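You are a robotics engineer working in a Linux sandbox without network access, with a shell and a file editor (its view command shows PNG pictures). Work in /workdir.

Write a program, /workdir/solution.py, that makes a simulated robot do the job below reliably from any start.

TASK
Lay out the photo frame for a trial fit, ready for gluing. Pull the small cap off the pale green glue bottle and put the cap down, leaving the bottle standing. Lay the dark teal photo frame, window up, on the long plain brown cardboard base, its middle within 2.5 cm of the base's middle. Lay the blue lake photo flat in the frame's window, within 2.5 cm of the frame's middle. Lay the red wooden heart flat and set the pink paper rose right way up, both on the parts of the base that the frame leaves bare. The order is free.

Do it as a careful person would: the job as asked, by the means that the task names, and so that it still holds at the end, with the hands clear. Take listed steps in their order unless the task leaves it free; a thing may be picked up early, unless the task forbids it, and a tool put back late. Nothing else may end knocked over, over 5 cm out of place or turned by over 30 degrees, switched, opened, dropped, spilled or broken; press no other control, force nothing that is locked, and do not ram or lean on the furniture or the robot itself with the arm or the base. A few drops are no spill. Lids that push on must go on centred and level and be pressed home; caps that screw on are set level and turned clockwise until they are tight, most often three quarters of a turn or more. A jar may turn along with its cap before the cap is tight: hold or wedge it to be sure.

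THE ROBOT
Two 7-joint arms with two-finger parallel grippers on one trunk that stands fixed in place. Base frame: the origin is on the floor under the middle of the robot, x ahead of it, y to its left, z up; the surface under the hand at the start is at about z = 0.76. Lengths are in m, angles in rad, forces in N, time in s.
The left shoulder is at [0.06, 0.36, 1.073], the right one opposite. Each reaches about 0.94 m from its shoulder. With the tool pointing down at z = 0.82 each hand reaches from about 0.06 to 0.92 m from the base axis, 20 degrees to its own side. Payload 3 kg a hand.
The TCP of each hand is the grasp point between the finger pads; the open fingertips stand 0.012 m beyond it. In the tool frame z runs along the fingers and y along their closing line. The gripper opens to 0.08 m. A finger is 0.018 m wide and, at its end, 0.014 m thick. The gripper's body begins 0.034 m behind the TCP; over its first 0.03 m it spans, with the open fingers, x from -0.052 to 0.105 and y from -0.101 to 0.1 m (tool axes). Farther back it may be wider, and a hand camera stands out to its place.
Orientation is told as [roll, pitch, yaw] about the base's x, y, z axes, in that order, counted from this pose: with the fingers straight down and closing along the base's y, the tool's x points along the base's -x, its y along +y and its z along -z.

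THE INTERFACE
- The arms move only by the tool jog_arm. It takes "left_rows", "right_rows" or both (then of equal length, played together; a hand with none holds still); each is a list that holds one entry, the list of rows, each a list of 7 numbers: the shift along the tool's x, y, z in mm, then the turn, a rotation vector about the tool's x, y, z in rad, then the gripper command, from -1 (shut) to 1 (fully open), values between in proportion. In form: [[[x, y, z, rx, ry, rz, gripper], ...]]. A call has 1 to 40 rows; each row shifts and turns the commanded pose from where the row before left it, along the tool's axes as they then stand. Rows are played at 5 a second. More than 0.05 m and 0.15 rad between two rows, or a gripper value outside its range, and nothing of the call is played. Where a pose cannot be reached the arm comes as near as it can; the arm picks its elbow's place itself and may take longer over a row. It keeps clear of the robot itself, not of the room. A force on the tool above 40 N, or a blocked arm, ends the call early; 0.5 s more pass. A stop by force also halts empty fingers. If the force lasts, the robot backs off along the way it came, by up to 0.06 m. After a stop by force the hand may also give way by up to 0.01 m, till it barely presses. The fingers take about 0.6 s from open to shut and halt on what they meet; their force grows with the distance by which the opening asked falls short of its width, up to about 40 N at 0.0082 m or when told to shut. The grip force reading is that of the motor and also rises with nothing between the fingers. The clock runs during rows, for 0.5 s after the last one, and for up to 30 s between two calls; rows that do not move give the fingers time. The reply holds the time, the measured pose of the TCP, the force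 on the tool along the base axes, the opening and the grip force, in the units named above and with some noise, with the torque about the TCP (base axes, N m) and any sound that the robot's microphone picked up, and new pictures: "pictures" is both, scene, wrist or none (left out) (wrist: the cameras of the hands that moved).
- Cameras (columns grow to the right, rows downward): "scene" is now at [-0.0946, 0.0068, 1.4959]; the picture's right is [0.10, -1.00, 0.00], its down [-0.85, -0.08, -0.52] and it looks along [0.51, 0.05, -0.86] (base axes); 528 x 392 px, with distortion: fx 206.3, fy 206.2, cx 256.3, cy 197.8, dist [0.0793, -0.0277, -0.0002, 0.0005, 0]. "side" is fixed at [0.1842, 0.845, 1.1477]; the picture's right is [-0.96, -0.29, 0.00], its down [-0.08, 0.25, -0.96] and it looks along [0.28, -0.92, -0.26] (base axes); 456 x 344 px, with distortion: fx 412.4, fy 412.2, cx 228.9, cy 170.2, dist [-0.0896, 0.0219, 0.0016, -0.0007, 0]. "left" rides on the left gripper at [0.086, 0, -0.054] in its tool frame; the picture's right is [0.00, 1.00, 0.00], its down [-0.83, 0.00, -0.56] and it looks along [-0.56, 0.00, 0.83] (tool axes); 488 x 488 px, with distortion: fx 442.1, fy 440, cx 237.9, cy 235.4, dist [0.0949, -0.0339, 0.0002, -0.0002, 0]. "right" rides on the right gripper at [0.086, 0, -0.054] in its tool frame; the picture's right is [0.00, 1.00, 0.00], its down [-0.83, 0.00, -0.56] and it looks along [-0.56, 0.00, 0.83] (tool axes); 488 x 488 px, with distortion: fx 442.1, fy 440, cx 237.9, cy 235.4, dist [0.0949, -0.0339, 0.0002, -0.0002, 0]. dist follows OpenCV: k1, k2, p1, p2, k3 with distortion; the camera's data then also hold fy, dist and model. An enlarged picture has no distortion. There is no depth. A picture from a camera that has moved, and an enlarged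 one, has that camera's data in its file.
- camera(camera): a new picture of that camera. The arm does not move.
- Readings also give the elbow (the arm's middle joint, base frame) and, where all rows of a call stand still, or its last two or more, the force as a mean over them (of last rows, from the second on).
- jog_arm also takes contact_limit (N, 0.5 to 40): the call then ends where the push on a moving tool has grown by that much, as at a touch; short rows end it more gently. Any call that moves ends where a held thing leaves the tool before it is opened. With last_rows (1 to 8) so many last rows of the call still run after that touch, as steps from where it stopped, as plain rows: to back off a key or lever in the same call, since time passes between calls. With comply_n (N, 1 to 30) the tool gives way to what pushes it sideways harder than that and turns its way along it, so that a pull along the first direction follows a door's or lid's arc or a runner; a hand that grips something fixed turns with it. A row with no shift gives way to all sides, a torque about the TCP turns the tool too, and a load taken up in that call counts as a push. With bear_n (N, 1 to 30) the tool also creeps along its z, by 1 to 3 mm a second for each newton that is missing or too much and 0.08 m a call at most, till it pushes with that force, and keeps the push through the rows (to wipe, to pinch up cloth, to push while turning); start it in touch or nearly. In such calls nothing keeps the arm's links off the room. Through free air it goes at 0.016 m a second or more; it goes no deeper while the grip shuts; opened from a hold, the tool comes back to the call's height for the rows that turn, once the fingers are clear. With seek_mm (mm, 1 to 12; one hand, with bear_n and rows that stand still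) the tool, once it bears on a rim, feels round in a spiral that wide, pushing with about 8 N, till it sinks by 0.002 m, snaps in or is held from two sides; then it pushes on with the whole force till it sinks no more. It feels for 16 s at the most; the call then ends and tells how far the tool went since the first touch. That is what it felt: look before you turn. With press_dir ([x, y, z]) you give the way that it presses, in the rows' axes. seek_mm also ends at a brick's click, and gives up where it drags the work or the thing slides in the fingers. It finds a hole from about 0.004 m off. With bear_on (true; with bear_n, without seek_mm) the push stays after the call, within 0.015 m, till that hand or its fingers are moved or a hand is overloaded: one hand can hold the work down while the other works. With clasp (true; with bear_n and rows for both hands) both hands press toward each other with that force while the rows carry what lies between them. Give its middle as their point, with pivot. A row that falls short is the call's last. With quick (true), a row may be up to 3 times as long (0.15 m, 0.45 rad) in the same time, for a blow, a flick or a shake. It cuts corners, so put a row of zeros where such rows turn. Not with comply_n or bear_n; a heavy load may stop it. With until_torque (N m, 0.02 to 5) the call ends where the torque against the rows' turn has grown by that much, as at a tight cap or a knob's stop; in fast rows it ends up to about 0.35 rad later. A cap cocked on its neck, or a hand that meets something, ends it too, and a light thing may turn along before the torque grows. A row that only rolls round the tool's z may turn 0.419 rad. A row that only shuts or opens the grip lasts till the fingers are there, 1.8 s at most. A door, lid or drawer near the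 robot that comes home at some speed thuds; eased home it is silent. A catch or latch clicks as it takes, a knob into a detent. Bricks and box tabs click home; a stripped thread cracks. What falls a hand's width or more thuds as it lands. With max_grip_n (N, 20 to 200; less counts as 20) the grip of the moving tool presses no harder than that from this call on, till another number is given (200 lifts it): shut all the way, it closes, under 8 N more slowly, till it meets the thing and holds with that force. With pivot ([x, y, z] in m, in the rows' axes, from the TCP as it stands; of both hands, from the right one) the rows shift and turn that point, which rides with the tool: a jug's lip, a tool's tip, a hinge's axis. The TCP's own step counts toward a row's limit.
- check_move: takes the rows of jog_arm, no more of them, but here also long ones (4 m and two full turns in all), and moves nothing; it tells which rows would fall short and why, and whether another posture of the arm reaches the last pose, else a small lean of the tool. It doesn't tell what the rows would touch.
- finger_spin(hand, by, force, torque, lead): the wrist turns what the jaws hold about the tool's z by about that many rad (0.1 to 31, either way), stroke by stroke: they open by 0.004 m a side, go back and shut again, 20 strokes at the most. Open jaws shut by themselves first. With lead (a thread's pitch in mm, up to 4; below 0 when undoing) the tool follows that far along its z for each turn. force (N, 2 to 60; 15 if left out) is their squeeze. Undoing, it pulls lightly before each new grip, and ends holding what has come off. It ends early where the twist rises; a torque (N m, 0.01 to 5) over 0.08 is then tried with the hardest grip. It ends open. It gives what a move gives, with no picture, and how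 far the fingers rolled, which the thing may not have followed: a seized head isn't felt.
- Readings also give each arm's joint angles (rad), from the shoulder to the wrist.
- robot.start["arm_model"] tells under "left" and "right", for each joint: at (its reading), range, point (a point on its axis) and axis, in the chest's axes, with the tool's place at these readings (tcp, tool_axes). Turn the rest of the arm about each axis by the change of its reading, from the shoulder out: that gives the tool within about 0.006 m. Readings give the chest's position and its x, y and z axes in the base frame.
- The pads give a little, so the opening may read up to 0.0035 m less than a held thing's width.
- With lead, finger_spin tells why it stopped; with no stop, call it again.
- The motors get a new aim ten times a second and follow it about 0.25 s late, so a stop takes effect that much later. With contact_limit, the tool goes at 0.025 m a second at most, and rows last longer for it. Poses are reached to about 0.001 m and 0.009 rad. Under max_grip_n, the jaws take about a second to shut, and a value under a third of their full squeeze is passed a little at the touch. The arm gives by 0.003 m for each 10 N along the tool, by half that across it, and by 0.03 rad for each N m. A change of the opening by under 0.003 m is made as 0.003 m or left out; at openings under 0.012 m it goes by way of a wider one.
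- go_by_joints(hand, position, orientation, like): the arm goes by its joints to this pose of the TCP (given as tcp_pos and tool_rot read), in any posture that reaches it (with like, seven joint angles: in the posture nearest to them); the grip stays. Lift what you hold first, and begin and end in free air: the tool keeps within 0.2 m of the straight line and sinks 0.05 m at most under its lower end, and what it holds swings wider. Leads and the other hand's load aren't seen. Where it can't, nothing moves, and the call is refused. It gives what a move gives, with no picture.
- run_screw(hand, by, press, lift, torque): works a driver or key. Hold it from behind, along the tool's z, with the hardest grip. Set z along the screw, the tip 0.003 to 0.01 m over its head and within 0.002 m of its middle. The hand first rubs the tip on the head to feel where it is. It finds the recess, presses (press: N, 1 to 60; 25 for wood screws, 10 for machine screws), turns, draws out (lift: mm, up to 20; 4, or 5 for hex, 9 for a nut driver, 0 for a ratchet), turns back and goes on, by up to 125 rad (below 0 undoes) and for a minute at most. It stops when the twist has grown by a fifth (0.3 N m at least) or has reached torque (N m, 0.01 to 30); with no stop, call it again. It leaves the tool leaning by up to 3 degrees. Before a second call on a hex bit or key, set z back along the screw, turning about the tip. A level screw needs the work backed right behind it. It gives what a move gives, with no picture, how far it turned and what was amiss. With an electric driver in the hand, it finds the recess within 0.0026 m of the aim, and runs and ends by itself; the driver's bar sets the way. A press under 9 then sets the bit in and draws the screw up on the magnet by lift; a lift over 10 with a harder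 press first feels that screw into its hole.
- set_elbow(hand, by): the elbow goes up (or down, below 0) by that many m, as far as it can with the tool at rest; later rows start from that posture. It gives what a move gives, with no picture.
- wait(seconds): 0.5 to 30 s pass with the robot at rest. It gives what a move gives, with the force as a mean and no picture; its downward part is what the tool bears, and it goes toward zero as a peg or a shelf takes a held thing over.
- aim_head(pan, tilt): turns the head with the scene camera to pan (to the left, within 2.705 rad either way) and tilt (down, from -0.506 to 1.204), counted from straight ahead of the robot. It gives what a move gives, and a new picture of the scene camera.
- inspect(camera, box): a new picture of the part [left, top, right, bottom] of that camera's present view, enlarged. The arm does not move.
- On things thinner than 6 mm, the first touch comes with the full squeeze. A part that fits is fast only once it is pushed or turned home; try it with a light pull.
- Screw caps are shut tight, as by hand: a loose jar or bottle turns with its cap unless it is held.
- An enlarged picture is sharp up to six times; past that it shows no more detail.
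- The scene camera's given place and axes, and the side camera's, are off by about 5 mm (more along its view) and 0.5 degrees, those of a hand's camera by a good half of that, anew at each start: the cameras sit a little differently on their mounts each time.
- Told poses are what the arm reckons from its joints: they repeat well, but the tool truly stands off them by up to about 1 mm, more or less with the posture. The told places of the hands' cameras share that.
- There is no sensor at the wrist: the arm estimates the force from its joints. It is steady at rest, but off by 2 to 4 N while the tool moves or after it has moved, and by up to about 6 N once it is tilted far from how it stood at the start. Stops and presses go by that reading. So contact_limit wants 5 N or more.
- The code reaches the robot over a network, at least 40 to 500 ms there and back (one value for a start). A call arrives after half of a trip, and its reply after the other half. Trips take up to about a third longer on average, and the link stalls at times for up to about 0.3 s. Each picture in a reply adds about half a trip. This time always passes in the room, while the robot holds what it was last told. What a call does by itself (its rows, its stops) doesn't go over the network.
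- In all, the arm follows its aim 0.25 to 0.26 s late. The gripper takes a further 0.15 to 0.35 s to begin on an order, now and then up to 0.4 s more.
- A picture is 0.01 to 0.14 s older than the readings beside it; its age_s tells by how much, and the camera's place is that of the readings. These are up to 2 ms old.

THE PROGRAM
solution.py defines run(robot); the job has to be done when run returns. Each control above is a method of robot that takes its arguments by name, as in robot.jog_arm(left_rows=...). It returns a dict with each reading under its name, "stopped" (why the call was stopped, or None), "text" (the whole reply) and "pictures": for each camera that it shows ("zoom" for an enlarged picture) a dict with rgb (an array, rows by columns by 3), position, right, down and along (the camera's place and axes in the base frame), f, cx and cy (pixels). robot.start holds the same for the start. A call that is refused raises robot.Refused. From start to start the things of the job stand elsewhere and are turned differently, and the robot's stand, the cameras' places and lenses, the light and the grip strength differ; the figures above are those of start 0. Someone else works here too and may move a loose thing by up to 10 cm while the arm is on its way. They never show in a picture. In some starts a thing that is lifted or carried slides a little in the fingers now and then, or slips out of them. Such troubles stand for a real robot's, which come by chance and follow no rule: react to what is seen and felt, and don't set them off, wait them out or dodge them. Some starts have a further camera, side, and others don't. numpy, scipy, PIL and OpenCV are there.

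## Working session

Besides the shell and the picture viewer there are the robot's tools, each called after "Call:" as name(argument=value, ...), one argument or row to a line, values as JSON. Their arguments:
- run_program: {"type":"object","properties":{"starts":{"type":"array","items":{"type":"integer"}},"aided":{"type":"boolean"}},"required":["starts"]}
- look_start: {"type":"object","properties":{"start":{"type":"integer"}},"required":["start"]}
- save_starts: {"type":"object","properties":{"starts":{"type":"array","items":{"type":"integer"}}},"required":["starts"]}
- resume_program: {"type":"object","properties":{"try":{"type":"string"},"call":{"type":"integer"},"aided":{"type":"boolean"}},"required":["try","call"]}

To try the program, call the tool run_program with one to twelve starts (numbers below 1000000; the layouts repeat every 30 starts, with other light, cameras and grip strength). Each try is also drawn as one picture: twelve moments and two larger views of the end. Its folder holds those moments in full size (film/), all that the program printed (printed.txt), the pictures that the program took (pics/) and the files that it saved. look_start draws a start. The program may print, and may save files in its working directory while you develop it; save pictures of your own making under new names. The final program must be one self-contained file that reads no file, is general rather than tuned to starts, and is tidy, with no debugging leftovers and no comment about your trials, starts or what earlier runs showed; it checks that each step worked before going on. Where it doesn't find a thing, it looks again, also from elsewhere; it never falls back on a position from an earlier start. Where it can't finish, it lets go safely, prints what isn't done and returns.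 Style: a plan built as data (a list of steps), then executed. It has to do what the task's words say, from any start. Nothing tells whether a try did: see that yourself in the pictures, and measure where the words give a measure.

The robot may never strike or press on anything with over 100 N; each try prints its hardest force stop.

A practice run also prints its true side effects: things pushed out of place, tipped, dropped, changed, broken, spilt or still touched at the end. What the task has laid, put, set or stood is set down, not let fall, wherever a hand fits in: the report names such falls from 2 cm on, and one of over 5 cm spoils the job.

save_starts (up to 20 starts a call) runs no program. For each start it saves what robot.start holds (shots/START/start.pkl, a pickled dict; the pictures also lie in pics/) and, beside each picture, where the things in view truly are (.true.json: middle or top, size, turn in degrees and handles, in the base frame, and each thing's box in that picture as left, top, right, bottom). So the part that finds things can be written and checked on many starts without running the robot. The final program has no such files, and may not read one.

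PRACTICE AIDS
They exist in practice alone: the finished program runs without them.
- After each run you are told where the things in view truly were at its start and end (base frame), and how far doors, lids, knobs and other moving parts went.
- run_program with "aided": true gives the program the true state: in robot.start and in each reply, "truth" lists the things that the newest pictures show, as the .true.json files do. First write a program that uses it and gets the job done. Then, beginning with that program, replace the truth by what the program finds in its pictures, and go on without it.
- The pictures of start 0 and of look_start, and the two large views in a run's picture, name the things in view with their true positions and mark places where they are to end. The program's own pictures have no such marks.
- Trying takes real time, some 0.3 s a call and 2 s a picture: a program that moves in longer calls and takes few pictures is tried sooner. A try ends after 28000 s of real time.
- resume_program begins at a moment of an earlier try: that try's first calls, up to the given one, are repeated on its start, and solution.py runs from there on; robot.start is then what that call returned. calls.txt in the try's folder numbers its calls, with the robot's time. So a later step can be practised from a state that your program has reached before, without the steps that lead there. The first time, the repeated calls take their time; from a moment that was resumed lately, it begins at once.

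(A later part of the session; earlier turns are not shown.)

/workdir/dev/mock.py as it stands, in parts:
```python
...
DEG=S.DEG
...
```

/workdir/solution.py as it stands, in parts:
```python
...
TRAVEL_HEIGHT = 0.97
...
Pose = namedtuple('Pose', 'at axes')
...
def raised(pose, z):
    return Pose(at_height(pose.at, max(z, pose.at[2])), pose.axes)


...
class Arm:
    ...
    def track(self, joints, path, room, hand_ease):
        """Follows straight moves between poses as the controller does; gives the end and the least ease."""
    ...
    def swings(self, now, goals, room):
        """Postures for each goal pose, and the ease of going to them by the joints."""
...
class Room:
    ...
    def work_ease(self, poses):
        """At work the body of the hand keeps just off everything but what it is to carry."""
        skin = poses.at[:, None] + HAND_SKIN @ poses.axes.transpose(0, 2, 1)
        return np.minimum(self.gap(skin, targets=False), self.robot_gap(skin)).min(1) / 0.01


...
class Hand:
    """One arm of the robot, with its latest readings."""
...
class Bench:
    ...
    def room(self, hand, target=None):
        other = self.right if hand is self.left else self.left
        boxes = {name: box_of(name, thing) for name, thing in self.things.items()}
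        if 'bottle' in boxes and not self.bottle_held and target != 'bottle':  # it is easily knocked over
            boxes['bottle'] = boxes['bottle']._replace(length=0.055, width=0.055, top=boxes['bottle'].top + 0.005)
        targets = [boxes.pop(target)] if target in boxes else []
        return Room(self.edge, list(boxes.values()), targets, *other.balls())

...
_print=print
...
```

```bash
cd /workdir; sed -n 271,522p src/f_work.py
```

```text
        options = [Option([shifted(grip, 0.03 * UP), grip, shifted(grip, 0.02 * UP), shifted(end, 0.015 * UP), end], cost)
                   for grip, end, cost in moves]
        hand.asked = 0.035
        _, grip, lifted, over, end = hand.begin(options, self.room(hand, 'cap')).poses
        self.close_on(hand, 'cap', grip)
        hand.move(lifted, over, step=0.012)
        self.set_down(hand, 'cap', end)

    # ---- frame, heart and rose

    def frame_on_base(self):
        frame, base = self.things.get('frame'), self.things.get('base')
        return (self.known('frame', 'base') and apart(frame.at, base.at) < 0.012
                and abs(wrap(frame.yaw - base.yaw - np.pi / 2, np.pi)) < 15 * DEG)

    def frame_goal(self):
        """The frame lies across the base, which leaves both ends of the base bare."""
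        base = self.things['base']
        return self.things['frame'] if self.frame_on_base() else Thing(base.at + SIZE['base'][2] * UP, base.yaw + np.pi / 2)

    def lay_frame(self):
        hand, base = self.right, self.look('base')
        if self.frame_on_base():
            return
        border = (SIZE['frame'][1] + WINDOW[1]) / 4

        def options(frame):
            found = []
            for side, facing, crossing in product((-1, 1), (0, np.pi), (-np.pi / 2, np.pi / 2)):
                for axes, cost in leanings(frame.yaw + facing, frame.at, hand.arm.shoulder):
                    grip = tips_on(to_world(frame, [0, side * border, WINDOW_FLOOR + 0.002]), axes)
                    poses = transfer('frame', frame, Thing(base.at + SIZE['base'][2] * UP, base.yaw + crossing), grip)
                    found.append(Option(poses, cost + sum(self.finger_cost(pose, 0.04, 'frame') for pose in (grip, poses[-1]))))
            return found

        _, above, grip, lifted, over, end = self.sight(hand, 'frame', options).poses
        frame = self.things['frame']
        hand.asked = 0.04
        hand.move(shifted(above, 0.02 * UP), above, step=0.02)
        if hand.feel(shifted(grip, (TABLE - frame.at[2]) * UP), step=0.0015):
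            hand.move(shifted(hand.pose, 0.002 * UP), step=0.003)
        self.grasp(hand, 'frame')
        self.photo_seated = False
        try:
            hand.move(raised(lifted, hand.pose.at[2] + 0.01), over, step=0.015)
            self.set_down(hand, 'frame', end)
        finally:
            spin = bearing(hand.pose.axes[:, 1]) - bearing(grip.axes[:, 1])
            self.presume('frame', hand.pose.at + turned(spin * UP) @ (frame.at - grip.at), frame.yaw + spin)
        self.look('base')

    def on_bare_base(self, name):
        if not self.known(name, 'base'):
            return False
        middle = at_height(self.things[name].at, 0)
        return (box_gap(box_of('base', self.things['base']), middle) < -0.017
                and box_gap(box_of('frame', self.frame_goal()), middle) > SIZE[name][1] / 2 + 0.003)

    def off_frame_place(self, name):
        """Whether the heart or the rose leaves room for the frame and the fingers that bring it."""
        if not {name, 'base'} <= set(self.things) or self.on_bare_base(name):
            return True
        return box_gap(box_of('frame', self.frame_goal()), at_height(self.things[name].at, 0)) > 0.035

    def bare_spot(self, name):
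        """The middle of the base's bare end that falls to the heart or the rose."""
        base = self.things['base']
        shift = to_local(base, self.frame_goal().at)[0]
        ends = [to_world(base, [shift / 2 + side * (SIZE['base'][0] + SIZE['frame'][1]) / 4, 0, SIZE['base'][2]])
                for side in (-1, 1)]
        own = self.things[name].at
        other = self.things.get({'heart': 'rose', 'rose': 'heart'}[name])
        if other is None:
            return min(ends, key=lambda end: apart(end, own))
        costs = [apart(ends[k], own) + apart(ends[1 - k], other.at) + (apart(ends[k], other.at) < 0.05) for k in (0, 1)]
        return ends[int(np.argmin(costs))]

    def lay_trim(self, name):
        """Moves the heart or the rose onto a bare end of the base."""
        hand, width = self.right, SIZE[name][1] + 0.018
        if not (self.known(name) and self.frame_on_base()):
            self.look('base')
        if self.on_bare_base(name):
            return

        def options(thing):
            found, spot = [], self.bare_spot(name)
            for (closing, offset, cost), side, spin in product(GRIPS[name], (-1, 1), (-60 * DEG, 0, 60 * DEG)):
                for axes, lean_cost in leanings(thing.yaw + closing + side * np.pi / 2, thing.at, hand.arm.shoulder):
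                    grip = tips_on(to_world(thing, [*offset, 0.001]), axes)
                    poses = transfer(name, thing, Thing(spot, thing.yaw + spin), grip)
                    crowding = sum(self.finger_cost(pose, width, name) for pose in (grip, poses[-1]))
                    found.append(Option(poses, cost + lean_cost + 0.05 * abs(spin) + crowding))
            return found

        _, above, grip, lifted, over, end = self.sight(hand, name, options).poses
        hand.asked = width
        hand.move(above, step=0.015)
        self.close_on(hand, name, grip)
        try:
            hand.move(lifted, over, step=0.015)
            self.set_down(hand, name, end)
        finally:
            self.presume(name, hand.pose.at, 0.0)
        self.look('base')

    # ---- photo

    def leans(self, photo):
        """Whether a photo that is not on the frame lies partly on the frame or the base."""
        points = to_world(photo, PHOTO_POINTS) * [1, 1, 0]
        gap = min(box_gap(box_of(name, self.things[name]), points).min() for name in ('frame', 'base'))
        return gap < 0 and photo.at[2] <= self.things['frame'].at[2]

    def press_spot(self, photo):
        """Where the fingertips press on the photo: in its middle or, so as not to bend one that leans, at its low edge."""
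        if not self.leans(photo):
            return Thing(to_world(photo, [0.006, 0, 0]), photo.yaw)
        edges = [Thing(photo.at + reach * flat(photo.yaw + turn * DEG), photo.yaw + turn * DEG)
                 for reach, turn in ((0.032, 0), (0.019, 90), (0.032, 180), (0.019, 270))]
        return max(edges, key=lambda edge: self.space(to_world(edge, lattice([0], [-0.02, 0.02], [0])), 'photo').min())

    def slide_photo(self, path_for):
        """Presses on the photo with both fingertips and slides it along the places that path_for gives."""
        hand = self.right

        def options(photo):
            photo = photo._replace(yaw=wrap(photo.yaw, np.pi))
            found, spot, path = [], self.press_spot(photo), path_for(photo)
            for facing in (0, np.pi):
                for axes, cost in leanings(spot.yaw + facing, photo.at, hand.arm.shoulder):
                    press = tips_on(spot.at + SIZE['photo'][2] * UP, axes)
                    found.append(Option([view_of('photo', photo, axes), shifted(press, 0.012 * UP), press,
                                         *[carried(press, photo, place) for place in path]], cost, path[-1]))
            return found

        route = self.sight(hand, 'photo', options)
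        _, above, press, *path = route.poses
        photo = self.things['photo']
        hand.asked = 0.024
        hand.move(shifted(above, 0.02 * UP), above, step=0.02)
        if not hand.feel(shifted(press, (TABLE - 0.008 - photo.at[2]) * UP)):
            raise Setback('the fingers did not meet the photo')
        if photo.at[2] == TABLE and not self.leans(photo) and not refine(hand_view(hand.picture()), 'photo', photo):
            raise Setback('the photo is no longer where it was seen')
        hand.play([shifted(pose, (hand.pose.at[2] - press.at[2]) * UP) for pose in path], 0.008, bear_n=5)
        self.presume('photo', *route.note)
        hand.play([shifted(hand.pose, 0.035 * UP)], 0.01)

    def way_clear(self, photo):
        """The place to which a leaning photo is best drawn off what it leans on."""
        shifts = np.array([reach * flat(way) for reach in (0.03, 0.05, 0.07, 0.09) for way in ROUND])
        points = to_world(photo, PHOTO_POINTS) + np.linspace(0, shifts, 6)[:, :, None]
        crowding = (np.maximum(0.012 - self.space(points, 'photo'), 0) ** 2).sum(2)
        lengths, ends = np.linalg.norm(shifts, axis=1), photo.at + shifts
        costs = (lengths * (1 + 3000 * crowding.mean(0)) + 1000 * crowding[-1]
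                 + 0.3 * np.linalg.norm(ends[:, :2] - [self.edge, 0], axis=1) + (ends[:, 0] < self.edge + 0.05))
        return [photo._replace(at=ends[np.argmin(costs)])]

    def way_to_edge(self, photo):
        """Two places by which the photo slides clear of other things till it juts over the table's edge."""
        if self.leans(photo):
            return self.way_clear(photo)
        last = self.edge - OVERHANG + SIZE['photo'][0] / 2
        back, aside, end_y = lattice([-0.03, 0, 0.05, 0.12], np.arange(-3, 16) * 0.02, np.arange(-3, 5) * 0.04).T
        bends = np.stack(np.broadcast_arrays(np.maximum(last, photo.at[0] - back), photo.at[1] + aside, photo.at[2]), 1)
        ends = np.stack(np.broadcast_arrays(last, end_y, photo.at[2]), 1)
        middles = np.concatenate([np.linspace(photo.at, bends, 8), np.linspace(bends, ends, 14)])
        crowding = np.maximum(0.025 - self.space(middles[:, :, None] + PHOTO_POINTS, 'photo').min(2), 0) ** 2
        lengths = np.linalg.norm(np.diff(middles, axis=0), axis=2).sum(0)
        best = np.argmin(500 * crowding.sum(0) + lengths + 0.3 * np.abs(end_y - 0.02))
        return [Thing(bends[best], photo.yaw if back[best] == aside[best] == 0 else 0.0), Thing(ends[best], 0.0)]

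    def juts_out(self):
        photo = self.things['photo']
        return (abs(self.edge - photo.at[0] + SIZE['photo'][0] / 2 - OVERHANG) < 0.006
                and abs(wrap(photo.yaw, np.pi)) < 8 * DEG)

    def photo_routes(self):
        """Ways to pinch the jutting photo, stand its far end in the window and let it down on the lower finger."""
        photo, window = self.things['photo'], self.window_at(WINDOW_FLOOR)
        heading = wrap(photo.yaw, np.pi)
        foot = at_height(photo.at + flat(heading) * SIZE['photo'][0] / 2, TABLE)
        options = []
        for roll, facing, dip in product((np.pi / 2, -np.pi / 2), (0, np.pi), np.array([46, 54, 62]) * DEG):
            scoop = [under_photo(foot + 0.002 * part * flat(heading), heading, 14 * DEG * part, (49 - 9 * part) * DEG,
                                 roll, 0.017, OPEN) for part in (0, 0.5, 1)]
            before = shifted(scoop[0], -0.004 * flat(heading))
            way = window.yaw + facing
            goal = window.at + 0.0005 * UP + (WINDOW[0] / 2 - 0.01) * flat(way)
            stood = under_photo(goal, way, dip + 2 * DEG, dip, roll, 0.014, 0)
            lowered = [under_photo(goal, way, slope, dip + part * (62 * DEG - dip), roll, 0.012, 0.03)
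                       for part, slope in zip((0.25, 0.5, 0.75, 1), np.linspace(dip - 7 * DEG, 16 * DEG, 5)[1:])]
            options.append(Option([backed(before, 0.07), before, *scoop, shifted(scoop[-1], [0.04, 0, 0.045]),
                                   shifted(stood, 0.025 * UP), stood, *lowered, shifted(lowered[-1], -0.014 * flat(way))],
                                  abs(dip - 46 * DEG)))
        return options

    def carry_photo(self):
        """Slides the photo to the table's edge, as it is too thin to be taken off the top, and lays it in the window."""
        hand = self.right
        self.look_at_edge()
        for _ in range(3):
            if 'photo' not in self.things or not self.juts_out():
                self.slide_photo(self.way_to_edge)
            self.look('frame')
            self.look('photo', np.arange(-90, 91, 30) * DEG)
            if self.juts_out():
                break
        else:
            raise Setback('the photo did not come to the edge of the table')
        poses = hand.begin(self.photo_routes(), self.room(hand, 'photo')).poses
        (_, before, *scoop, lifted, over, stood), (*lowered, drawn) = poses[:8], poses[8:]
        hand.move(before, step=0.01)
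        hand.move(*scoop, step=0.005)
        self.grasp(hand, 'photo', force=200)
        try:
            hand.move(lifted, over, step=0.015)
            hand.move(stood, step=0.005)
            self.check_hold(hand, 'photo')
        finally:
            self.presume('photo', hand.pose.at + 0.04 * hand.pose.axes[:, 2], bearing(hand.pose.axes[:, 2]))
        hand.jaws(0.03)
        hand.move(*lowered, step=0.005)
        hand.move(drawn, shifted(drawn, 0.04 * UP), step=0.005)

    def way_to_window(self, photo):
        window = self.window_at(0)
        return [Thing(at_height(window.at, photo.at[2]), photo.yaw + wrap(window.yaw - photo.yaw, np.pi))]

    def look_at_window(self):
        self.look('frame', self.things['frame'].yaw + np.array([-15, 0, 15, 165, 180, 195]) * DEG)

    def lay_photo(self):
        """Brings the photo to the window or, where it already lies on the frame, slides it to the middle."""
        photo = self.things['photo'] if self.known('photo') else self.look('photo')
        if self.photo_seated:
            return
        if photo.at[2] > self.things['frame'].at[2]:
            self.slide_photo(self.way_to_window)
        else:
            self.carry_photo()
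        self.look_at_window()

    def review(self):
        """Looks once more at the finished work."""
        self.look('base')
        self.find('frame')
        self.look_at_window()
        self.reviewed = True
```

```bash
cd /workdir; cat dev/mka.sh dev/mk2.sh; cat dev/mock.py; cat dev/sub.py; nproc
```

```text
cd /workdir; cat src/[a-g]_*.py > final.py; cat final.py dev/spy.py "$@" > solution.py; python3 -c "import solution"
cd /workdir/dev; (OMP_NUM_THREADS=1 python3 mock.py ${3:-../solution.py} "range($1,$2,2)" > /tmp/a.txt &  OMP_NUM_THREADS=1 python3 mock.py ${3:-../solution.py} "range($1+1,$2,2)" > /tmp/b.txt; wait); sort -n /tmp/a.txt /tmp/b.txt > /tmp/c.txt
grep '\[' /tmp/c.txt | cut -c1-260; awk '{s+=$3; c+=$5; w+=$9; n++; if($11<0.02)l++} END{print n,"runs: sim",s/n,"calls",c/n,"swings",w/n,"at limit",l}' /tmp/c.txt
"""Kinematic stand-in for the robot: only for checking routes offline."""
import sys,time,io,contextlib,importlib.util,numpy as np
sys.path.insert(0,'/workdir/dev'); import lay
spec=importlib.util.spec_from_file_location('S',sys.argv[1]); S=importlib.util.module_from_spec(spec); spec.loader.exec_module(S)
from scipy.spatial.transform import Rotation as Rot
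DEG=S.DEG
class Mock:
    Refused=RuntimeError
    def __init__(m,s,jit=0):
        st=lay.start(s%30); th=lay.things(s%30); rng=np.random.default_rng(s)
        m.T={k:S.Thing(S.at_height(th[n]['centre'],0.76),(th[n].get('yaw',-83)+90)*DEG) for k,n in S.NAMES.items() if k!='cap'}
        m.edge=m.T['photo'].at[0]-0.38
        if s>=30:
            k=['base','heart','rose','frame','bottle'][(s//30-1)%5]
            for _ in range(200):
                t=S.Thing(m.T[k].at+rng.uniform(0.04,0.1)*S.flat(rng.uniform(0,7)),m.T[k].yaw+rng.uniform(-.5,.5))
                P=S.to_world(t,S.lattice(np.linspace(-.5,.5,7),np.linspace(-.5,.5,5),[0])*S.SIZE[k])*[1,1,0]
                if P[:,0].min()>m.edge+0.01 and all(S.box_gap(S.box_of(o,m.T[o]),P).min()>0.015 for o in m.T if o!=k) and t.at[0]<0.92: m.T[k]=t; break
        m.arm={h:S.Arm(st['arm_model'][h],np.array(st['chest position'])) for h in('left','right')}
        m.q={h:np.array(st[h+'_joint angles']) for h in m.arm}; m.op={h:0.08 for h in m.arm}; m.held={h:None for h in m.arm}
        m.t=0; m.calls=0; m.pic=st['pictures']; m.swings=0; m.minlim=9; m.npic=0
        m.start={**st,**m.rep()}
    def pose(m,h):
        a,R=m.arm[h].forward(m.q[h][None])[:2]; return S.Pose(a[0],R[0])
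    def rep(m,stop=None):
        r={'t':round(m.t,1),'stopped':stop}
        for h in m.arm:
            p=m.pose(h); r[h+'_tcp_pos']=np.round(p.at,4).tolist(); r[h+'_tool_rot']=Rot.from_matrix(p.axes@S.TOOL_AT_REST).as_euler('xyz').tolist()
            r[h+'_joint angles']=m.q[h].tolist(); r[h+'_opening']=m.op[h]; r[h+'_contact_force']=[0,0,0]; r[h+'_grip_force']=20
        S.true_thing=lambda n: m.T.get(n)
        return r
    def support(m,p,skip=None):
        z=0.76
        for k in('base','frame'):
            if k!=skip and S.box_gap(S.box_of(k,m.T[k]),p*[1,1,0])<0: z=max(z,m.T[k].at[2]+(0.01 if k=='base' else 0.004))
        return z
    def jog_arm(m,**a):
        h='left' if 'left_rows' in a else 'right'; rows=a[h+'_rows'][0]; p=m.pose(h); m.calls+=1; m.t+=0.8; stop=None
        assert len(rows)<=40
        for r in rows:
            assert np.linalg.norm(r[:3])<=50 and np.linalg.norm(r[3:6])<=0.15
            old=p; p=S.Pose(p.at+p.axes@r[:3]/1000,p.axes@S.turned(r[3:6])); m.t+=max(0.2,np.linalg.norm(r[:3])/25 if 'contact_limit' in a else 0)
            q=m.q[h][None]
            for _ in range(4): q,_m=m.arm[h].follow(q,S.Pose(p.at[None],p.axes[None]))
            m.q[h]=q[0]; m.minlim=min(m.minlim,np.minimum(q-m.arm[h].low,m.arm[h].high-q).min())
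            k=m.held[h] or ('photo' if 'bear_n' in a else None)
            if k:
                d=p.axes@old.axes.T; m.T[k]=S.Thing(p.at+d@(m.T[k].at-old.at),m.T[k].yaw+Rot.from_matrix(d).as_rotvec()[2])
            w=(r[6]+1)*0.04
            if w<1e-6 and not m.held[h]:
                k=min(m.T,key=lambda k:np.linalg.norm(m.T[k].at+[0,0,0.06*(k=='bottle')]-p.at)-{'frame':.04,'photo':.04,'base':-1}.get(k,0))
                if k=='bottle' and h=='right': k='cap'; m.T[k]=S.Thing(m.T['bottle'].at+[0,0,.109],0)
                m.held[h]=k; m.op[h]={'cap':.0126,'bottle':.038,'heart':.027,'rose':.024,'frame':.0187,'photo':.0017}[k]; m.t+=2
            elif w>1e-6:
                k=m.held[h]; m.op[h]=w; m.held[h]=None
                if k=='photo': m.T[k]=S.Thing(m.T['frame'].at+[0,0,.004],m.T['frame'].yaw)
                elif k: m.T[k]=m.T[k]._replace(at=S.at_height(m.T[k].at,m.support(m.T[k].at,k)))
            if 'contact_limit' in a:
                k=m.held[h]; low=m.T[k].at if k else min(S.fingertips(p,m.op[h]),key=lambda v:v[2])
                if low[2]<m.support(m.T[k].at if k else p.at,k)-0.0001 and p.at[0]>m.edge: stop='force'; break
        return m.rep(stop)
    def go_by_joints(m,hand,position,orientation,like):
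        m.t+=1.5+np.abs(m.q[hand]-like).max(); m.q[hand]=np.array(like); m.calls+=1; m.swings+=1; return m.rep()
    def camera(m,camera): m.calls+=1; m.npic+=1; return {**m.rep(),'pictures':m.pic}
    def aim_head(m,**a): return m.camera('scene')
    def inspect(m,**a): return m.camera('scene')
class FakeView:
    eye=np.array([0,0,1.]); score=1
    def balance(s,e): return s
    def table_edge(s,*a): return M.edge+0.002
    def sample(s,l,p,o): return np.ones(np.shape(p)[:-1])
S.hand_view=lambda p: FakeView()
def f_see(self,view,name):
    t=M.T[name]; old=self.things.get(name)
    if old and name not in S.PATCH: t=t._replace(yaw=old.yaw+S.wrap(t.yaw-old.yaw,np.pi))
    self.things[name]=t; self.presumed.discard(name); return True
def f_survey(self,ruled_out=()):
    self.park(self.right); self.bottle_held or self.park(self.left)
    if self.chart is None: self.edge=M.edge
    self.chart=FakeView()
    for n in S.SURVEYED: self.things.setdefault(n,M.T[n])
S._see=f_see; S.Bench.survey=f_survey; S.PLAN[0]=S.PLAN[0]._replace(action=f_survey)
S.lies_within=lambda v,r,p: S.apart(r.at,p.at)<0.012; S.refine=lambda v,n,t: t; S.nozzle_shows=lambda v,b: 'cap' in M.T
S.stands_upright=lambda v,c: True; S.held_collar=lambda p: np.ones(3,bool)
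S.window_outline=lambda v,f: S.Outline(f,np.ones(4),1.0)
class Quiet(S.Spy):
    def __getattr__(s,k):
        def call(**a):
            rep=getattr(s.r,k)(**a)
            if k in('jog_arm','go_by_joints'):
                h=a.get('hand') or ('left' if 'left_rows' in a else 'right'); print(' ',k,h,rep['t'],rep[h+'_tcp_pos'],np.round(rep[h+'_joint angles'],2),rep['stopped'] or '')
            return rep
        return call
S.Spy=Quiet; S.log=print; S.print=print
import os; os.chdir('/tmp')
for s in eval(sys.argv[2]):
    M=m=Mock(s); t0=time.time(); f=io.StringIO()
    with contextlib.redirect_stdout(f): S.run(m)
    out=f.getvalue(); step=''; bad=[]
    for l in out.splitlines():
        if l.startswith('STEP'): step=l
        if l.startswith(('Trying','Not done','Traceback','PRESS')): bad.append(l)
    if len(sys.argv)>3: print(out)
    print(s,f'sim {m.t:.0f}s calls {m.calls} pics {m.npic} swings {m.swings} lim {m.minlim:.2f} cpu {time.time()-t0:.0f}s',bad or '',flush=True)
def sub(p,*pairs):
    s=open(p).read()
    for a,b in pairs:
        assert s.count(a)==1,(a,s.count(a)); s=s.replace(a,b)
    open(p,'w').write(s)
def between(p,a,b,new):
    s=open(p).read(); i=s.index(a); j=s.index(b,i) if b else len(s); open(p,'w').write(s[:i]+new+s[j:])
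2
```

```bash
cd /workdir; cat dev/spy.py; ls runs | tail -30
```

```text
# ======== development only: logs calls, pictures and errors against the truth
import pickle, traceback
NAMES={'bottle':'glue bottle','frame':'photo frame','base':'cardboard base','photo':'lake photo','heart':'wooden heart','rose':'rolled paper rose','cap':'glue bottle cap'}
TRUTH={}; SHOTS=[]; LOG=[]
def log(*a): LOG.append(' '.join(map(str,a)))
def note(rep):
    tr=rep.get('truth')
    if tr:
        if isinstance(tr,dict): tr=tr.get('things',tr)
        for t in tr:
            if 'centre' in t: TRUTH[t['name']]=t
    return rep
def true_thing(name):
    t=TRUTH.get(NAMES[name])
    if t is None: return None
    if name=='photo':
        c=np.array(t['own_corners']); return Thing(np.r_[c.mean(0)[:2],c[:,2].min()],bearing(c[2]+c[3]-c[1]-c[0]))
    return Thing(np.r_[t['centre'][:2],t['foot_top_z'][0]],(t['yaw']+90-5*(name=='base'))*DEG)
class Spy:
    def __init__(s,robot):
        s.r=robot; s.start=note(robot.start); s.Refused=robot.Refused; s.n=0; s.tag='survey'; s.job=None
    def __getattr__(s,k):
        def call(**a):
            s.n+=1
            rep=note(getattr(s.r,k)(**a))
            for c,p in (rep.get('pictures') or {}).items():
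                SHOTS.append(dict(call=s.n,tag='survey' if c in('scene','zoom') else s.tag,cam=c,pic={k:v for k,v in p.items() if k!='rgb'},png=cv2.imencode('.png',p['rgb'])[1],truth={n:true_thing(n) and tuple(true_thing(n)) for n in NAMES},
                    known={n:tuple(t) for n,t in s.job.things.items()},edge=s.job.edge,error=getattr(s.job,c).pose.axes@getattr(s.job,c).camera_error if c in('left','right') else s.job.head_error))
            if k in('jog_arm','go_by_joints'):
                h=a.get('hand') or ('left' if 'left_rows' in a else 'right')
                log(f"  {s.n} t={rep['t']} {k[:3]} {h[0]} n={len(a.get(h+'_rows',[[]])[0])} p={rep[h+'_tcp_pos']} F={rep[h+'_contact_force']} op={rep[h+'_opening']} {rep['stopped'] or ''}")
            return rep
        return call
_spot,_spotted,_see,_measure,_edge,_true,_carry_out,_run,_init=spot,Bench.spotted,Bench.see,Bench.measure,Bench.look_at_edge,Bench.true_cameras,carry_out,run,Job.__init__
def spot(view,name,*a):
    r=_spot(view,name,*a); view.score=r[0]; return r
def miss(name,t):
    T=true_thing(name)
    if not t: return 'NONE'
    return f'{np.round(t.at,4)} {t.yaw/DEG:.1f}'+('' if T is None else f' err {np.round(1000*(t.at-T.at),1)} {wrap(t.yaw-T.yaw,2*np.pi if name=="heart" else np.pi)/DEG*(name not in("rose","bottle")):.1f}')
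def bow():
    t=TRUTH.get('lake photo')
    return '' if not t else f" corners {[round(1000*(c[2]-TABLE)) for c in t['own_corners']]} top {round(1000*(t['top_z']-TABLE))}"
def spotted(self,view,name,allowed):
    t=_spotted(self,view,name,allowed)
    if view.eye[2]>1.4: log(' survey',name,f'{view.score:.2f}',miss(name,t))
    return t
def see(self,view,name):
    r=_see(self,view,name); log(' see',self.robot.n,name,f'{view.score:.2f}',miss(name,r and self.things[name]),bow() if name=='photo' else f"tilt {TRUTH.get(NAMES['cap'],{}).get('tilt')}" if name=='cap' else ''); return r
def measure(self,hand,name):
    self.robot.tag=name; r=_measure(self,hand,name)
    if name in('frame','photo') and self.window: log(' window',np.round(1000*self.window.thing.at[:2],1),np.round(self.window.sides,1),round(self.window.scale,3),'seated',self.photo_seated)
    return r
def look_at_edge(self):
    self.robot.tag='edge'; e=self.edge; _edge(self); log(' edge',round(e,4),'->',round(self.edge,4))
def true_cameras(self):
    _true(self); log(' trued',np.round(1000*self.right.camera_error,1),np.round(1000*self.head_error,1))
def init(self,robot): _init(self,robot); robot.job=self
Bench.spotted,Bench.see,Bench.measure,Bench.look_at_edge,Job.__init__=spotted,see,measure,look_at_edge,init
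PLAN=[s._replace(action=true_cameras) if s.action is _true else s for s in PLAN]
def carry_out(job,step):
    if not step.is_done(job): log('STEP',step.goal,job.robot.n)
    _carry_out(job,step)
_print=print
def print(*a): log('PRINT',*a); _print(*a)
def run(robot):
    try: _run(Spy(robot))
    except Exception: print(traceback.format_exc())
    finally:
        open('log.txt','w').write('\n'.join(LOG)+'\n'); pickle.dump(SHOTS,open('shots.pkl','wb'))
020_start4
020_start5
020_start6
020_start7
020_start8
020_start9
021_start10
021_start5
022_start10
022_start13
022_start14
022_start15
022_start16
022_start18
022_start20
022_start21
022_start24
022_start25
022_start5
022_start7
023_start1
023_start10
023_start14
023_start16
023_start26
023_start3
024_start0
024_start2
024_start27
024_start28
```

```bash
cd /workdir; sh dev/mka.sh; cd dev; python3 mock.py ../solution.py "[35]" v | grep -v "^  jog_arm\|^ see" | tail -40; python3 mock.py ../solution.py "[35]" v | grep -B12 "no clear way" | head -60
```

```text
 window [0. 0.] [1. 1. 1. 1.] 1.0 seated False
Trying to lay the photo in the window: no clear way for the right arm.
 edge 0.422 -> 0.422
 window [0. 0.] [1. 1. 1. 1.] 1.0 seated False
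 window [0. 0.] [1. 1. 1. 1.] 1.0 seated False
Trying to lay the photo in the window: no clear way for the right arm.
 edge 0.422 -> 0.422
 window [0. 0.] [1. 1. 1. 1.] 1.0 seated False
 window [0. 0.] [1. 1. 1. 1.] 1.0 seated False
Trying to lay the photo in the window: no clear way for the right arm.
STEP lay the photo in the window 0
 edge 0.422 -> 0.422
 window [0. 0.] [1. 1. 1. 1.] 1.0 seated False
 window [0. 0.] [1. 1. 1. 1.] 1.0 seated False
Trying to lay the photo in the window: no clear way for the right arm.
 edge 0.422 -> 0.422
 window [0. 0.] [1. 1. 1. 1.] 1.0 seated False
 window [0. 0.] [1. 1. 1. 1.] 1.0 seated False
Trying to lay the photo in the window: no clear way for the right arm.
 edge 0.422 -> 0.422
 window [0. 0.] [1. 1. 1. 1.] 1.0 seated False
 window [0. 0.] [1. 1. 1. 1.] 1.0 seated False
Trying to lay the photo in the window: no clear way for the right arm.
 edge 0.422 -> 0.422
 window [0. 0.] [1. 1. 1. 1.] 1.0 seated False
 window [0. 0.] [1. 1. 1. 1.] 1.0 seated False
Trying to lay the photo in the window: no clear way for the right arm.
 edge 0.422 -> 0.422
 window [0. 0.] [1. 1. 1. 1.] 1.0 seated False
 window [0. 0.] [1. 1. 1. 1.] 1.0 seated False
Trying to lay the photo in the window: no clear way for the right arm.
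 edge 0.422 -> 0.422
 window [0. 0.] [1. 1. 1. 1.] 1.0 seated False
 window [0. 0.] [1. 1. 1. 1.] 1.0 seated False
Trying to lay the photo in the window: no clear way for the right arm.
STEP take the right hand clear 0
  go_by_joints right 495.9 [0.42, -0.45, 1.15] [ 1.59  1.13 -2.28  2.37  0.76  1.68 -0.99] 
Not done: lay the photo in the window.

35 sim 497s calls 355 pics 130 swings 7 lim 0.30 cpu 16s ['Trying to lay the photo in the window: no clear way for the right arm.', 'Trying to lay the photo in the window: no clear way for the right arm.', 'Trying to lay the photo in the window: no clear way for the right arm.', 'Trying to lay the photo in the window: no clear way for the right arm.', 'Trying to lay the photo in the window: no clear way for the right arm.', 'Trying to lay the photo in the window: no clear way for the right arm.', 'Trying to lay the photo in the window: no clear way for the right arm.', 'Trying to lay the photo in the window: no clear way for the right arm.', 'Trying to lay the photo in the window: no clear way for the right arm.', 'Trying to lay the photo in the window: no clear way for the right arm.', 'Trying to lay the photo in the window: no clear way for the right arm.', 'Trying to lay the photo in the window: no clear way for the right arm.', 'Trying to lay the photo in the window: no clear way for the right arm.', 'Trying to lay the photo in the window: no clear way for the right arm.', 'Trying to lay the photo in the window: no clear way for the right arm.', 'Trying to lay the photo in the window: no clear way for the right arm.', 'Trying to lay the photo in the window: no clear way for the right arm.', 'Trying to lay the photo in the window: no clear way for the right arm.', 'Trying to lay the photo in the window: no clear way for the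 right arm.', 'Trying to lay the photo in the window: no clear way for the right arm.', 'Trying to lay the photo in the window: no clear way for the right arm.', 'Trying to lay the photo in the window: no clear way for the right arm.', 'Trying to lay the photo in the window: no clear way for the right arm.', 'Trying to lay the photo in the window: no clear way for the right arm.', 'Not done: lay the photo in the window.']
  jog_arm right 154.3 [0.7903, -0.0334, 0.7755] [ 0.34  1.13  0.14  1.11 -0.27  0.72 -2.69] 
  jog_arm right 155.5 [0.7903, -0.0334, 0.7732] [ 0.34  1.14  0.14  1.11 -0.27  0.72 -2.69] force
  jog_arm right 164.3 [0.4829, -0.0024, 0.7732] [ 0.77  0.54 -0.09  2.25 -0.45  0.2  -2.01] 
  jog_arm right 166.1 [0.4438, 0.0, 0.7732] [ 0.86  0.5  -0.14  2.34 -0.48  0.17 -1.92] 
  jog_arm right 167.7 [0.4438, 0.0, 0.8082] [ 0.83  0.4  -0.1   2.37 -0.45  0.24 -1.96] 
  jog_arm right 170.9 [0.8136, -0.2255, 0.936] [ 0.26  0.86 -0.13  1.12  0.11  1.17 -1.96] 
 see 0 frame 1.00 [ 0.7835 -0.1733  0.77  ] -99.6 err [0. 0. 0.] 0.0 
 window [0. 0.] [1. 1. 1. 1.] 1.0 seated False
  jog_arm right 173.9 [0.4712, -0.0188, 0.8884] [ 0.64  0.24  0.06  2.28 -0.02  0.62 -1.91] 
 see 0 photo 1.00 [0.4385 0.     0.76  ] 0.0 err [0. 0. 0.] 0.0 
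 window [0. 0.] [1. 1. 1. 1.] 1.0 seated False
  jog_arm right 175.3 [0.4712, -0.0188, 0.97] [ 0.63  0.09  0.06  2.24 -0.01  0.82 -1.92] 
Trying to lay the photo in the window: no clear way for the right arm.
  jog_arm right 176.9 [0.4822, 0.02, 0.926] [ 0.62  0.25  0.11  2.14 -0.04  0.75 -2.38] 
 edge 0.422 -> 0.422
  jog_arm right 179.9 [0.8136, -0.2255, 0.9359] [ 0.29  0.86 -0.18  1.12  0.14  1.17 -1.98] 
 see 0 frame 1.00 [ 0.7835 -0.1733  0.77  ] -99.6 err [0. 0. 0.] 0.0 
 window [0. 0.] [1. 1. 1. 1.] 1.0 seated False
  jog_arm right 182.9 [0.4712, -0.0189, 0.8884] [ 0.69  0.24 -0.    2.28  0.    0.62 -1.93] 
 see 0 photo 1.00 [0.4385 0.     0.76  ] 0.0 err [0. 0. 0.] 0.0 
 window [0. 0.] [1. 1. 1. 1.] 1.0 seated False
  jog_arm right 184.3 [0.4712, -0.0189, 0.97] [ 0.69  0.09 -0.    2.24  0.    0.82 -1.93] 
Trying to lay the photo in the window: no clear way for the right arm.
  jog_arm right 185.9 [0.4822, 0.02, 0.926] [ 0.68  0.25  0.05  2.14 -0.02  0.75 -2.4 ] 
 edge 0.422 -> 0.422
  jog_arm right 188.9 [0.8136, -0.2255, 0.936] [ 0.32  0.87 -0.23  1.12  0.19  1.17 -2.  ] 
 see 0 frame 1.00 [ 0.7835 -0.1733  0.77  ] -99.6 err [0. 0. 0.] 0.0 
 window [0. 0.] [1. 1. 1. 1.] 1.0 seated False
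  jog_arm right 191.9 [0.4712, -0.0188, 0.8884] [ 0.76  0.24 -0.06  2.28  0.03  0.62 -1.94] 
 see 0 photo 1.00 [0.4385 0.     0.76  ] 0.0 err [0. 0. 0.] 0.0 
 window [0. 0.] [1. 1. 1. 1.] 1.0 seated False
  jog_arm right 193.3 [0.4712, -0.0188, 0.97] [ 0.76  0.09 -0.07  2.24  0.01  0.82 -1.93] 
Trying to lay the photo in the window: no clear way for the right arm.
  jog_arm right 194.9 [0.4822, 0.02, 0.9259] [ 0.75  0.25 -0.01  2.14  0.01  0.75 -2.41] 
 edge 0.422 -> 0.422
  jog_arm right 197.9 [0.8136, -0.2255, 0.936] [ 0.35  0.87 -0.28  1.12  0.23  1.18 -2.02] 
 see 0 frame 1.00 [ 0.7835 -0.1733  0.77  ] -99.6 err [0. 0. 0.] 0.0 
 window [0. 0.] [1. 1. 1. 1.] 1.0 seated False
  jog_arm right 200.9 [0.4712, -0.0189, 0.8884] [ 0.83  0.25 -0.13  2.28  0.05  0.62 -1.96] 
 see 0 photo 1.00 [0.4385 0.     0.76  ] 0.0 err [0. 0. 0.] 0.0 
 window [0. 0.] [1. 1. 1. 1.] 1.0 seated False
  jog_arm right 202.3 [0.4712, -0.0189, 0.97] [ 0.84  0.09 -0.14  2.24  0.02  0.82 -1.94] 
Trying to lay the photo in the window: no clear way for the right arm.
  jog_arm right 203.9 [0.4822, 0.02, 0.926] [ 0.82  0.25 -0.08  2.14  0.03  0.75 -2.43] 
 edge 0.422 -> 0.422
  jog_arm right 206.9 [0.8136, -0.2255, 0.9359] [ 0.38  0.88 -0.33  1.12  0.28  1.19 -2.04] 
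 see 0 frame 1.00 [ 0.7835 -0.1733  0.77  ] -99.6 err [0. 0. 0.] 0.0 
 window [0. 0.] [1. 1. 1. 1.] 1.0 seated False
  jog_arm right 209.9 [0.4712, -0.0188, 0.8884] [ 0.9   0.25 -0.21  2.28  0.09  0.62 -1.99] 
 see 0 photo 1.00 [0.4385 0.     0.76  ] 0.0 err [0. 0. 0.] 0.0 
 window [0. 0.] [1. 1. 1. 1.] 1.0 seated False
  jog_arm right 211.3 [0.4712, -0.0188, 0.97] [ 0.91  0.09 -0.22  2.24  0.03  0.82 -1.95] 
Trying to lay the photo in the window: no clear way for the right arm.
  jog_arm right 212.9 [0.4822, 0.02, 0.926] [ 0.89  0.26 -0.16  2.14  0.06  0.75 -2.45] 
 edge 0.422 -> 0.422
  jog_arm right 215.9 [0.8136, -0.2255, 0.936] [ 0.42  0.89 -0.39  1.11  0.33  1.19 -2.06] 
 see 0 frame 1.00 [ 0.7835 -0.1733  0.77  ] -99.6 err [0. 0. 0.] 0.0 
 window [0. 0.] [1. 1. 1. 1.] 1.0 seated False
  jog_arm right 218.9 [0.4712, -0.0188, 0.8884] [ 0.98  0.25 -0.28  2.28  0.12  0.62 -2.01] 
 see 0 photo 1.00 [0.4385 0.     0.76  ] 0.0 err [0. 0. 0.] 0.0 
```

```bash
cd /workdir/dev; cat > /tmp/dbg_route.py <<'EOF'

_begin=Hand.begin
def begin(self,options,room):
    try: return _begin(self,options,room)
    except Setback:
        if not getattr(self,'told',0):
            self.told=1; arm=self.arm
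            import pickle; pickle.dump(([[tuple(p) for p in o.poses] for o in options]),open('/tmp/opts.pkl','wb'))
            _print('DBG boxes',[(np.round(b.at,3).tolist(),round(b.yaw/DEG),b.length,round(b.top,3)) for b in room.boxes[3:]])
            for i,o in enumerate(options):
                poses=[raised(o.poses[0],TRAVEL_HEIGHT),*o.poses]
                P=[Pose(p.at[None],p.axes[None]) for p in poses]
                rows,j,e=arm.swings(self.joints,P[0],room)
                j=j[e>0]
                out=[]
                alive=np.ones(len(j))
                for k in range(len(P)-1):
                    seg=[Pose(np.repeat(p.at,len(j),0),np.repeat(p.axes,len(j),0)) for p in P[k:k+2]]
                    if not len(j): break
                    j,e=arm.track(j,seg,room,room.work_ease); alive=np.minimum(alive,e)
                    b=np.argmax(alive); stops=np.minimum(j-arm.low,arm.high-j)[b]
                    out.append(f'{alive.max():.1f}'+(f'(h{room.work_ease(P[k+1])[0]:.1f} j{stops.argmin()}={stops.min():.2f} el{j[b,3]:.2f})' if alive.max()<=0 else ''))
                    if alive.max()<=0: break
                _print('DBG',i,len(j),' '.join(out))
        raise
Hand.begin=begin
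EOF
cd /workdir; sh dev/mka.sh /tmp/dbg_route.py; cd dev; python3 mock.py ../solution.py "[35,50]" v | grep DBG
```

```text
DBG boxes [([0.783, -0.173, 0.77], -100, 0.154, np.float64(0.78)), ([0.783, -0.173, 0.76], -10, 0.235, np.float64(0.77)), ([0.831, -0.379, 0.76], 27, 0.029, np.float64(0.764)), ([0.538, -0.293, 0.76], 243, 0.025, np.float64(0.772)), ([0.5, 0.3, 0.76], 153, 0.039, np.float64(0.892)), ([0.551, 0.239, 0.76], 0, 0.015, np.float64(0.783))]
DBG 0 9 1.0 1.0 1.0 1.0 1.0 1.0 -34.0(h6.1 j1=0.37 el0.52)
DBG 1 9 1.0 1.0 1.0 1.0 1.0 1.0 -4.7(h7.7 j3=0.00 el0.10)
DBG 2 9 1.0 1.0 1.0 1.0 1.0 1.0 0.8 0.8 0.8 0.3 -2.9(h4.9 j1=0.51 el0.81)
DBG 3 9 1.0 1.0 1.0 1.0 1.0 1.0 -2.1(h6.1 j6=0.05 el1.49)
DBG 4 9 1.0 1.0 1.0 1.0 1.0 1.0 -2.1(h7.7 j6=0.11 el1.45)
DBG 5 9 1.0 1.0 1.0 1.0 1.0 1.0 -2.1(h9.4 j6=0.20 el1.40)
DBG 6 7 1.0 1.0 1.0 1.0 1.0 1.0 -34.1(h6.1 j1=0.36 el0.51)
DBG 7 7 1.0 1.0 1.0 1.0 1.0 1.0 -4.7(h7.7 j3=0.00 el0.10)
DBG 8 7 1.0 1.0 1.0 1.0 1.0 1.0 0.8 0.8 0.8 0.3 -2.7(h4.9 j3=0.00 el0.10)
DBG 9 7 1.0 1.0 1.0 1.0 1.0 1.0 -2.1(h6.1 j1=0.46 el1.49)
DBG 10 7 1.0 1.0 1.0 1.0 1.0 1.0 -2.1(h7.7 j1=0.55 el1.45)
DBG 11 7 1.0 1.0 1.0 1.0 1.0 1.0 -2.1(h9.4 j1=0.64 el1.40)
DBG boxes [([0.67, -0.064, 0.77], 8, 0.154, np.float64(0.78)), ([0.67, -0.064, 0.76], 98, 0.235, np.float64(0.77)), ([0.815, -0.246, 0.76], 163, 0.029, np.float64(0.764)), ([0.498, -0.261, 0.76], -56, 0.025, np.float64(0.772)), ([0.5, 0.32, 0.76], 16, 0.039, np.float64(0.892)), ([0.551, 0.259, 0.76], 0, 0.015, np.float64(0.783))]
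DBG 0 0 
DBG 1 12 1.0 1.0 1.0 -72.5(h3.8 j1=0.45 el0.80)
DBG 2 11 1.0 1.0 0.7 -50.4(h2.6 j1=0.10 el0.23)
DBG 3 9 1.0 -19.8(h5.5 j3=0.00 el0.10)
DBG 4 9 1.0 1.0 1.0 -74.1(h4.1 j1=0.39 el0.71)
DBG 5 9 1.0 0.9 -0.3(h-0.3 j1=0.39 el1.10)
```

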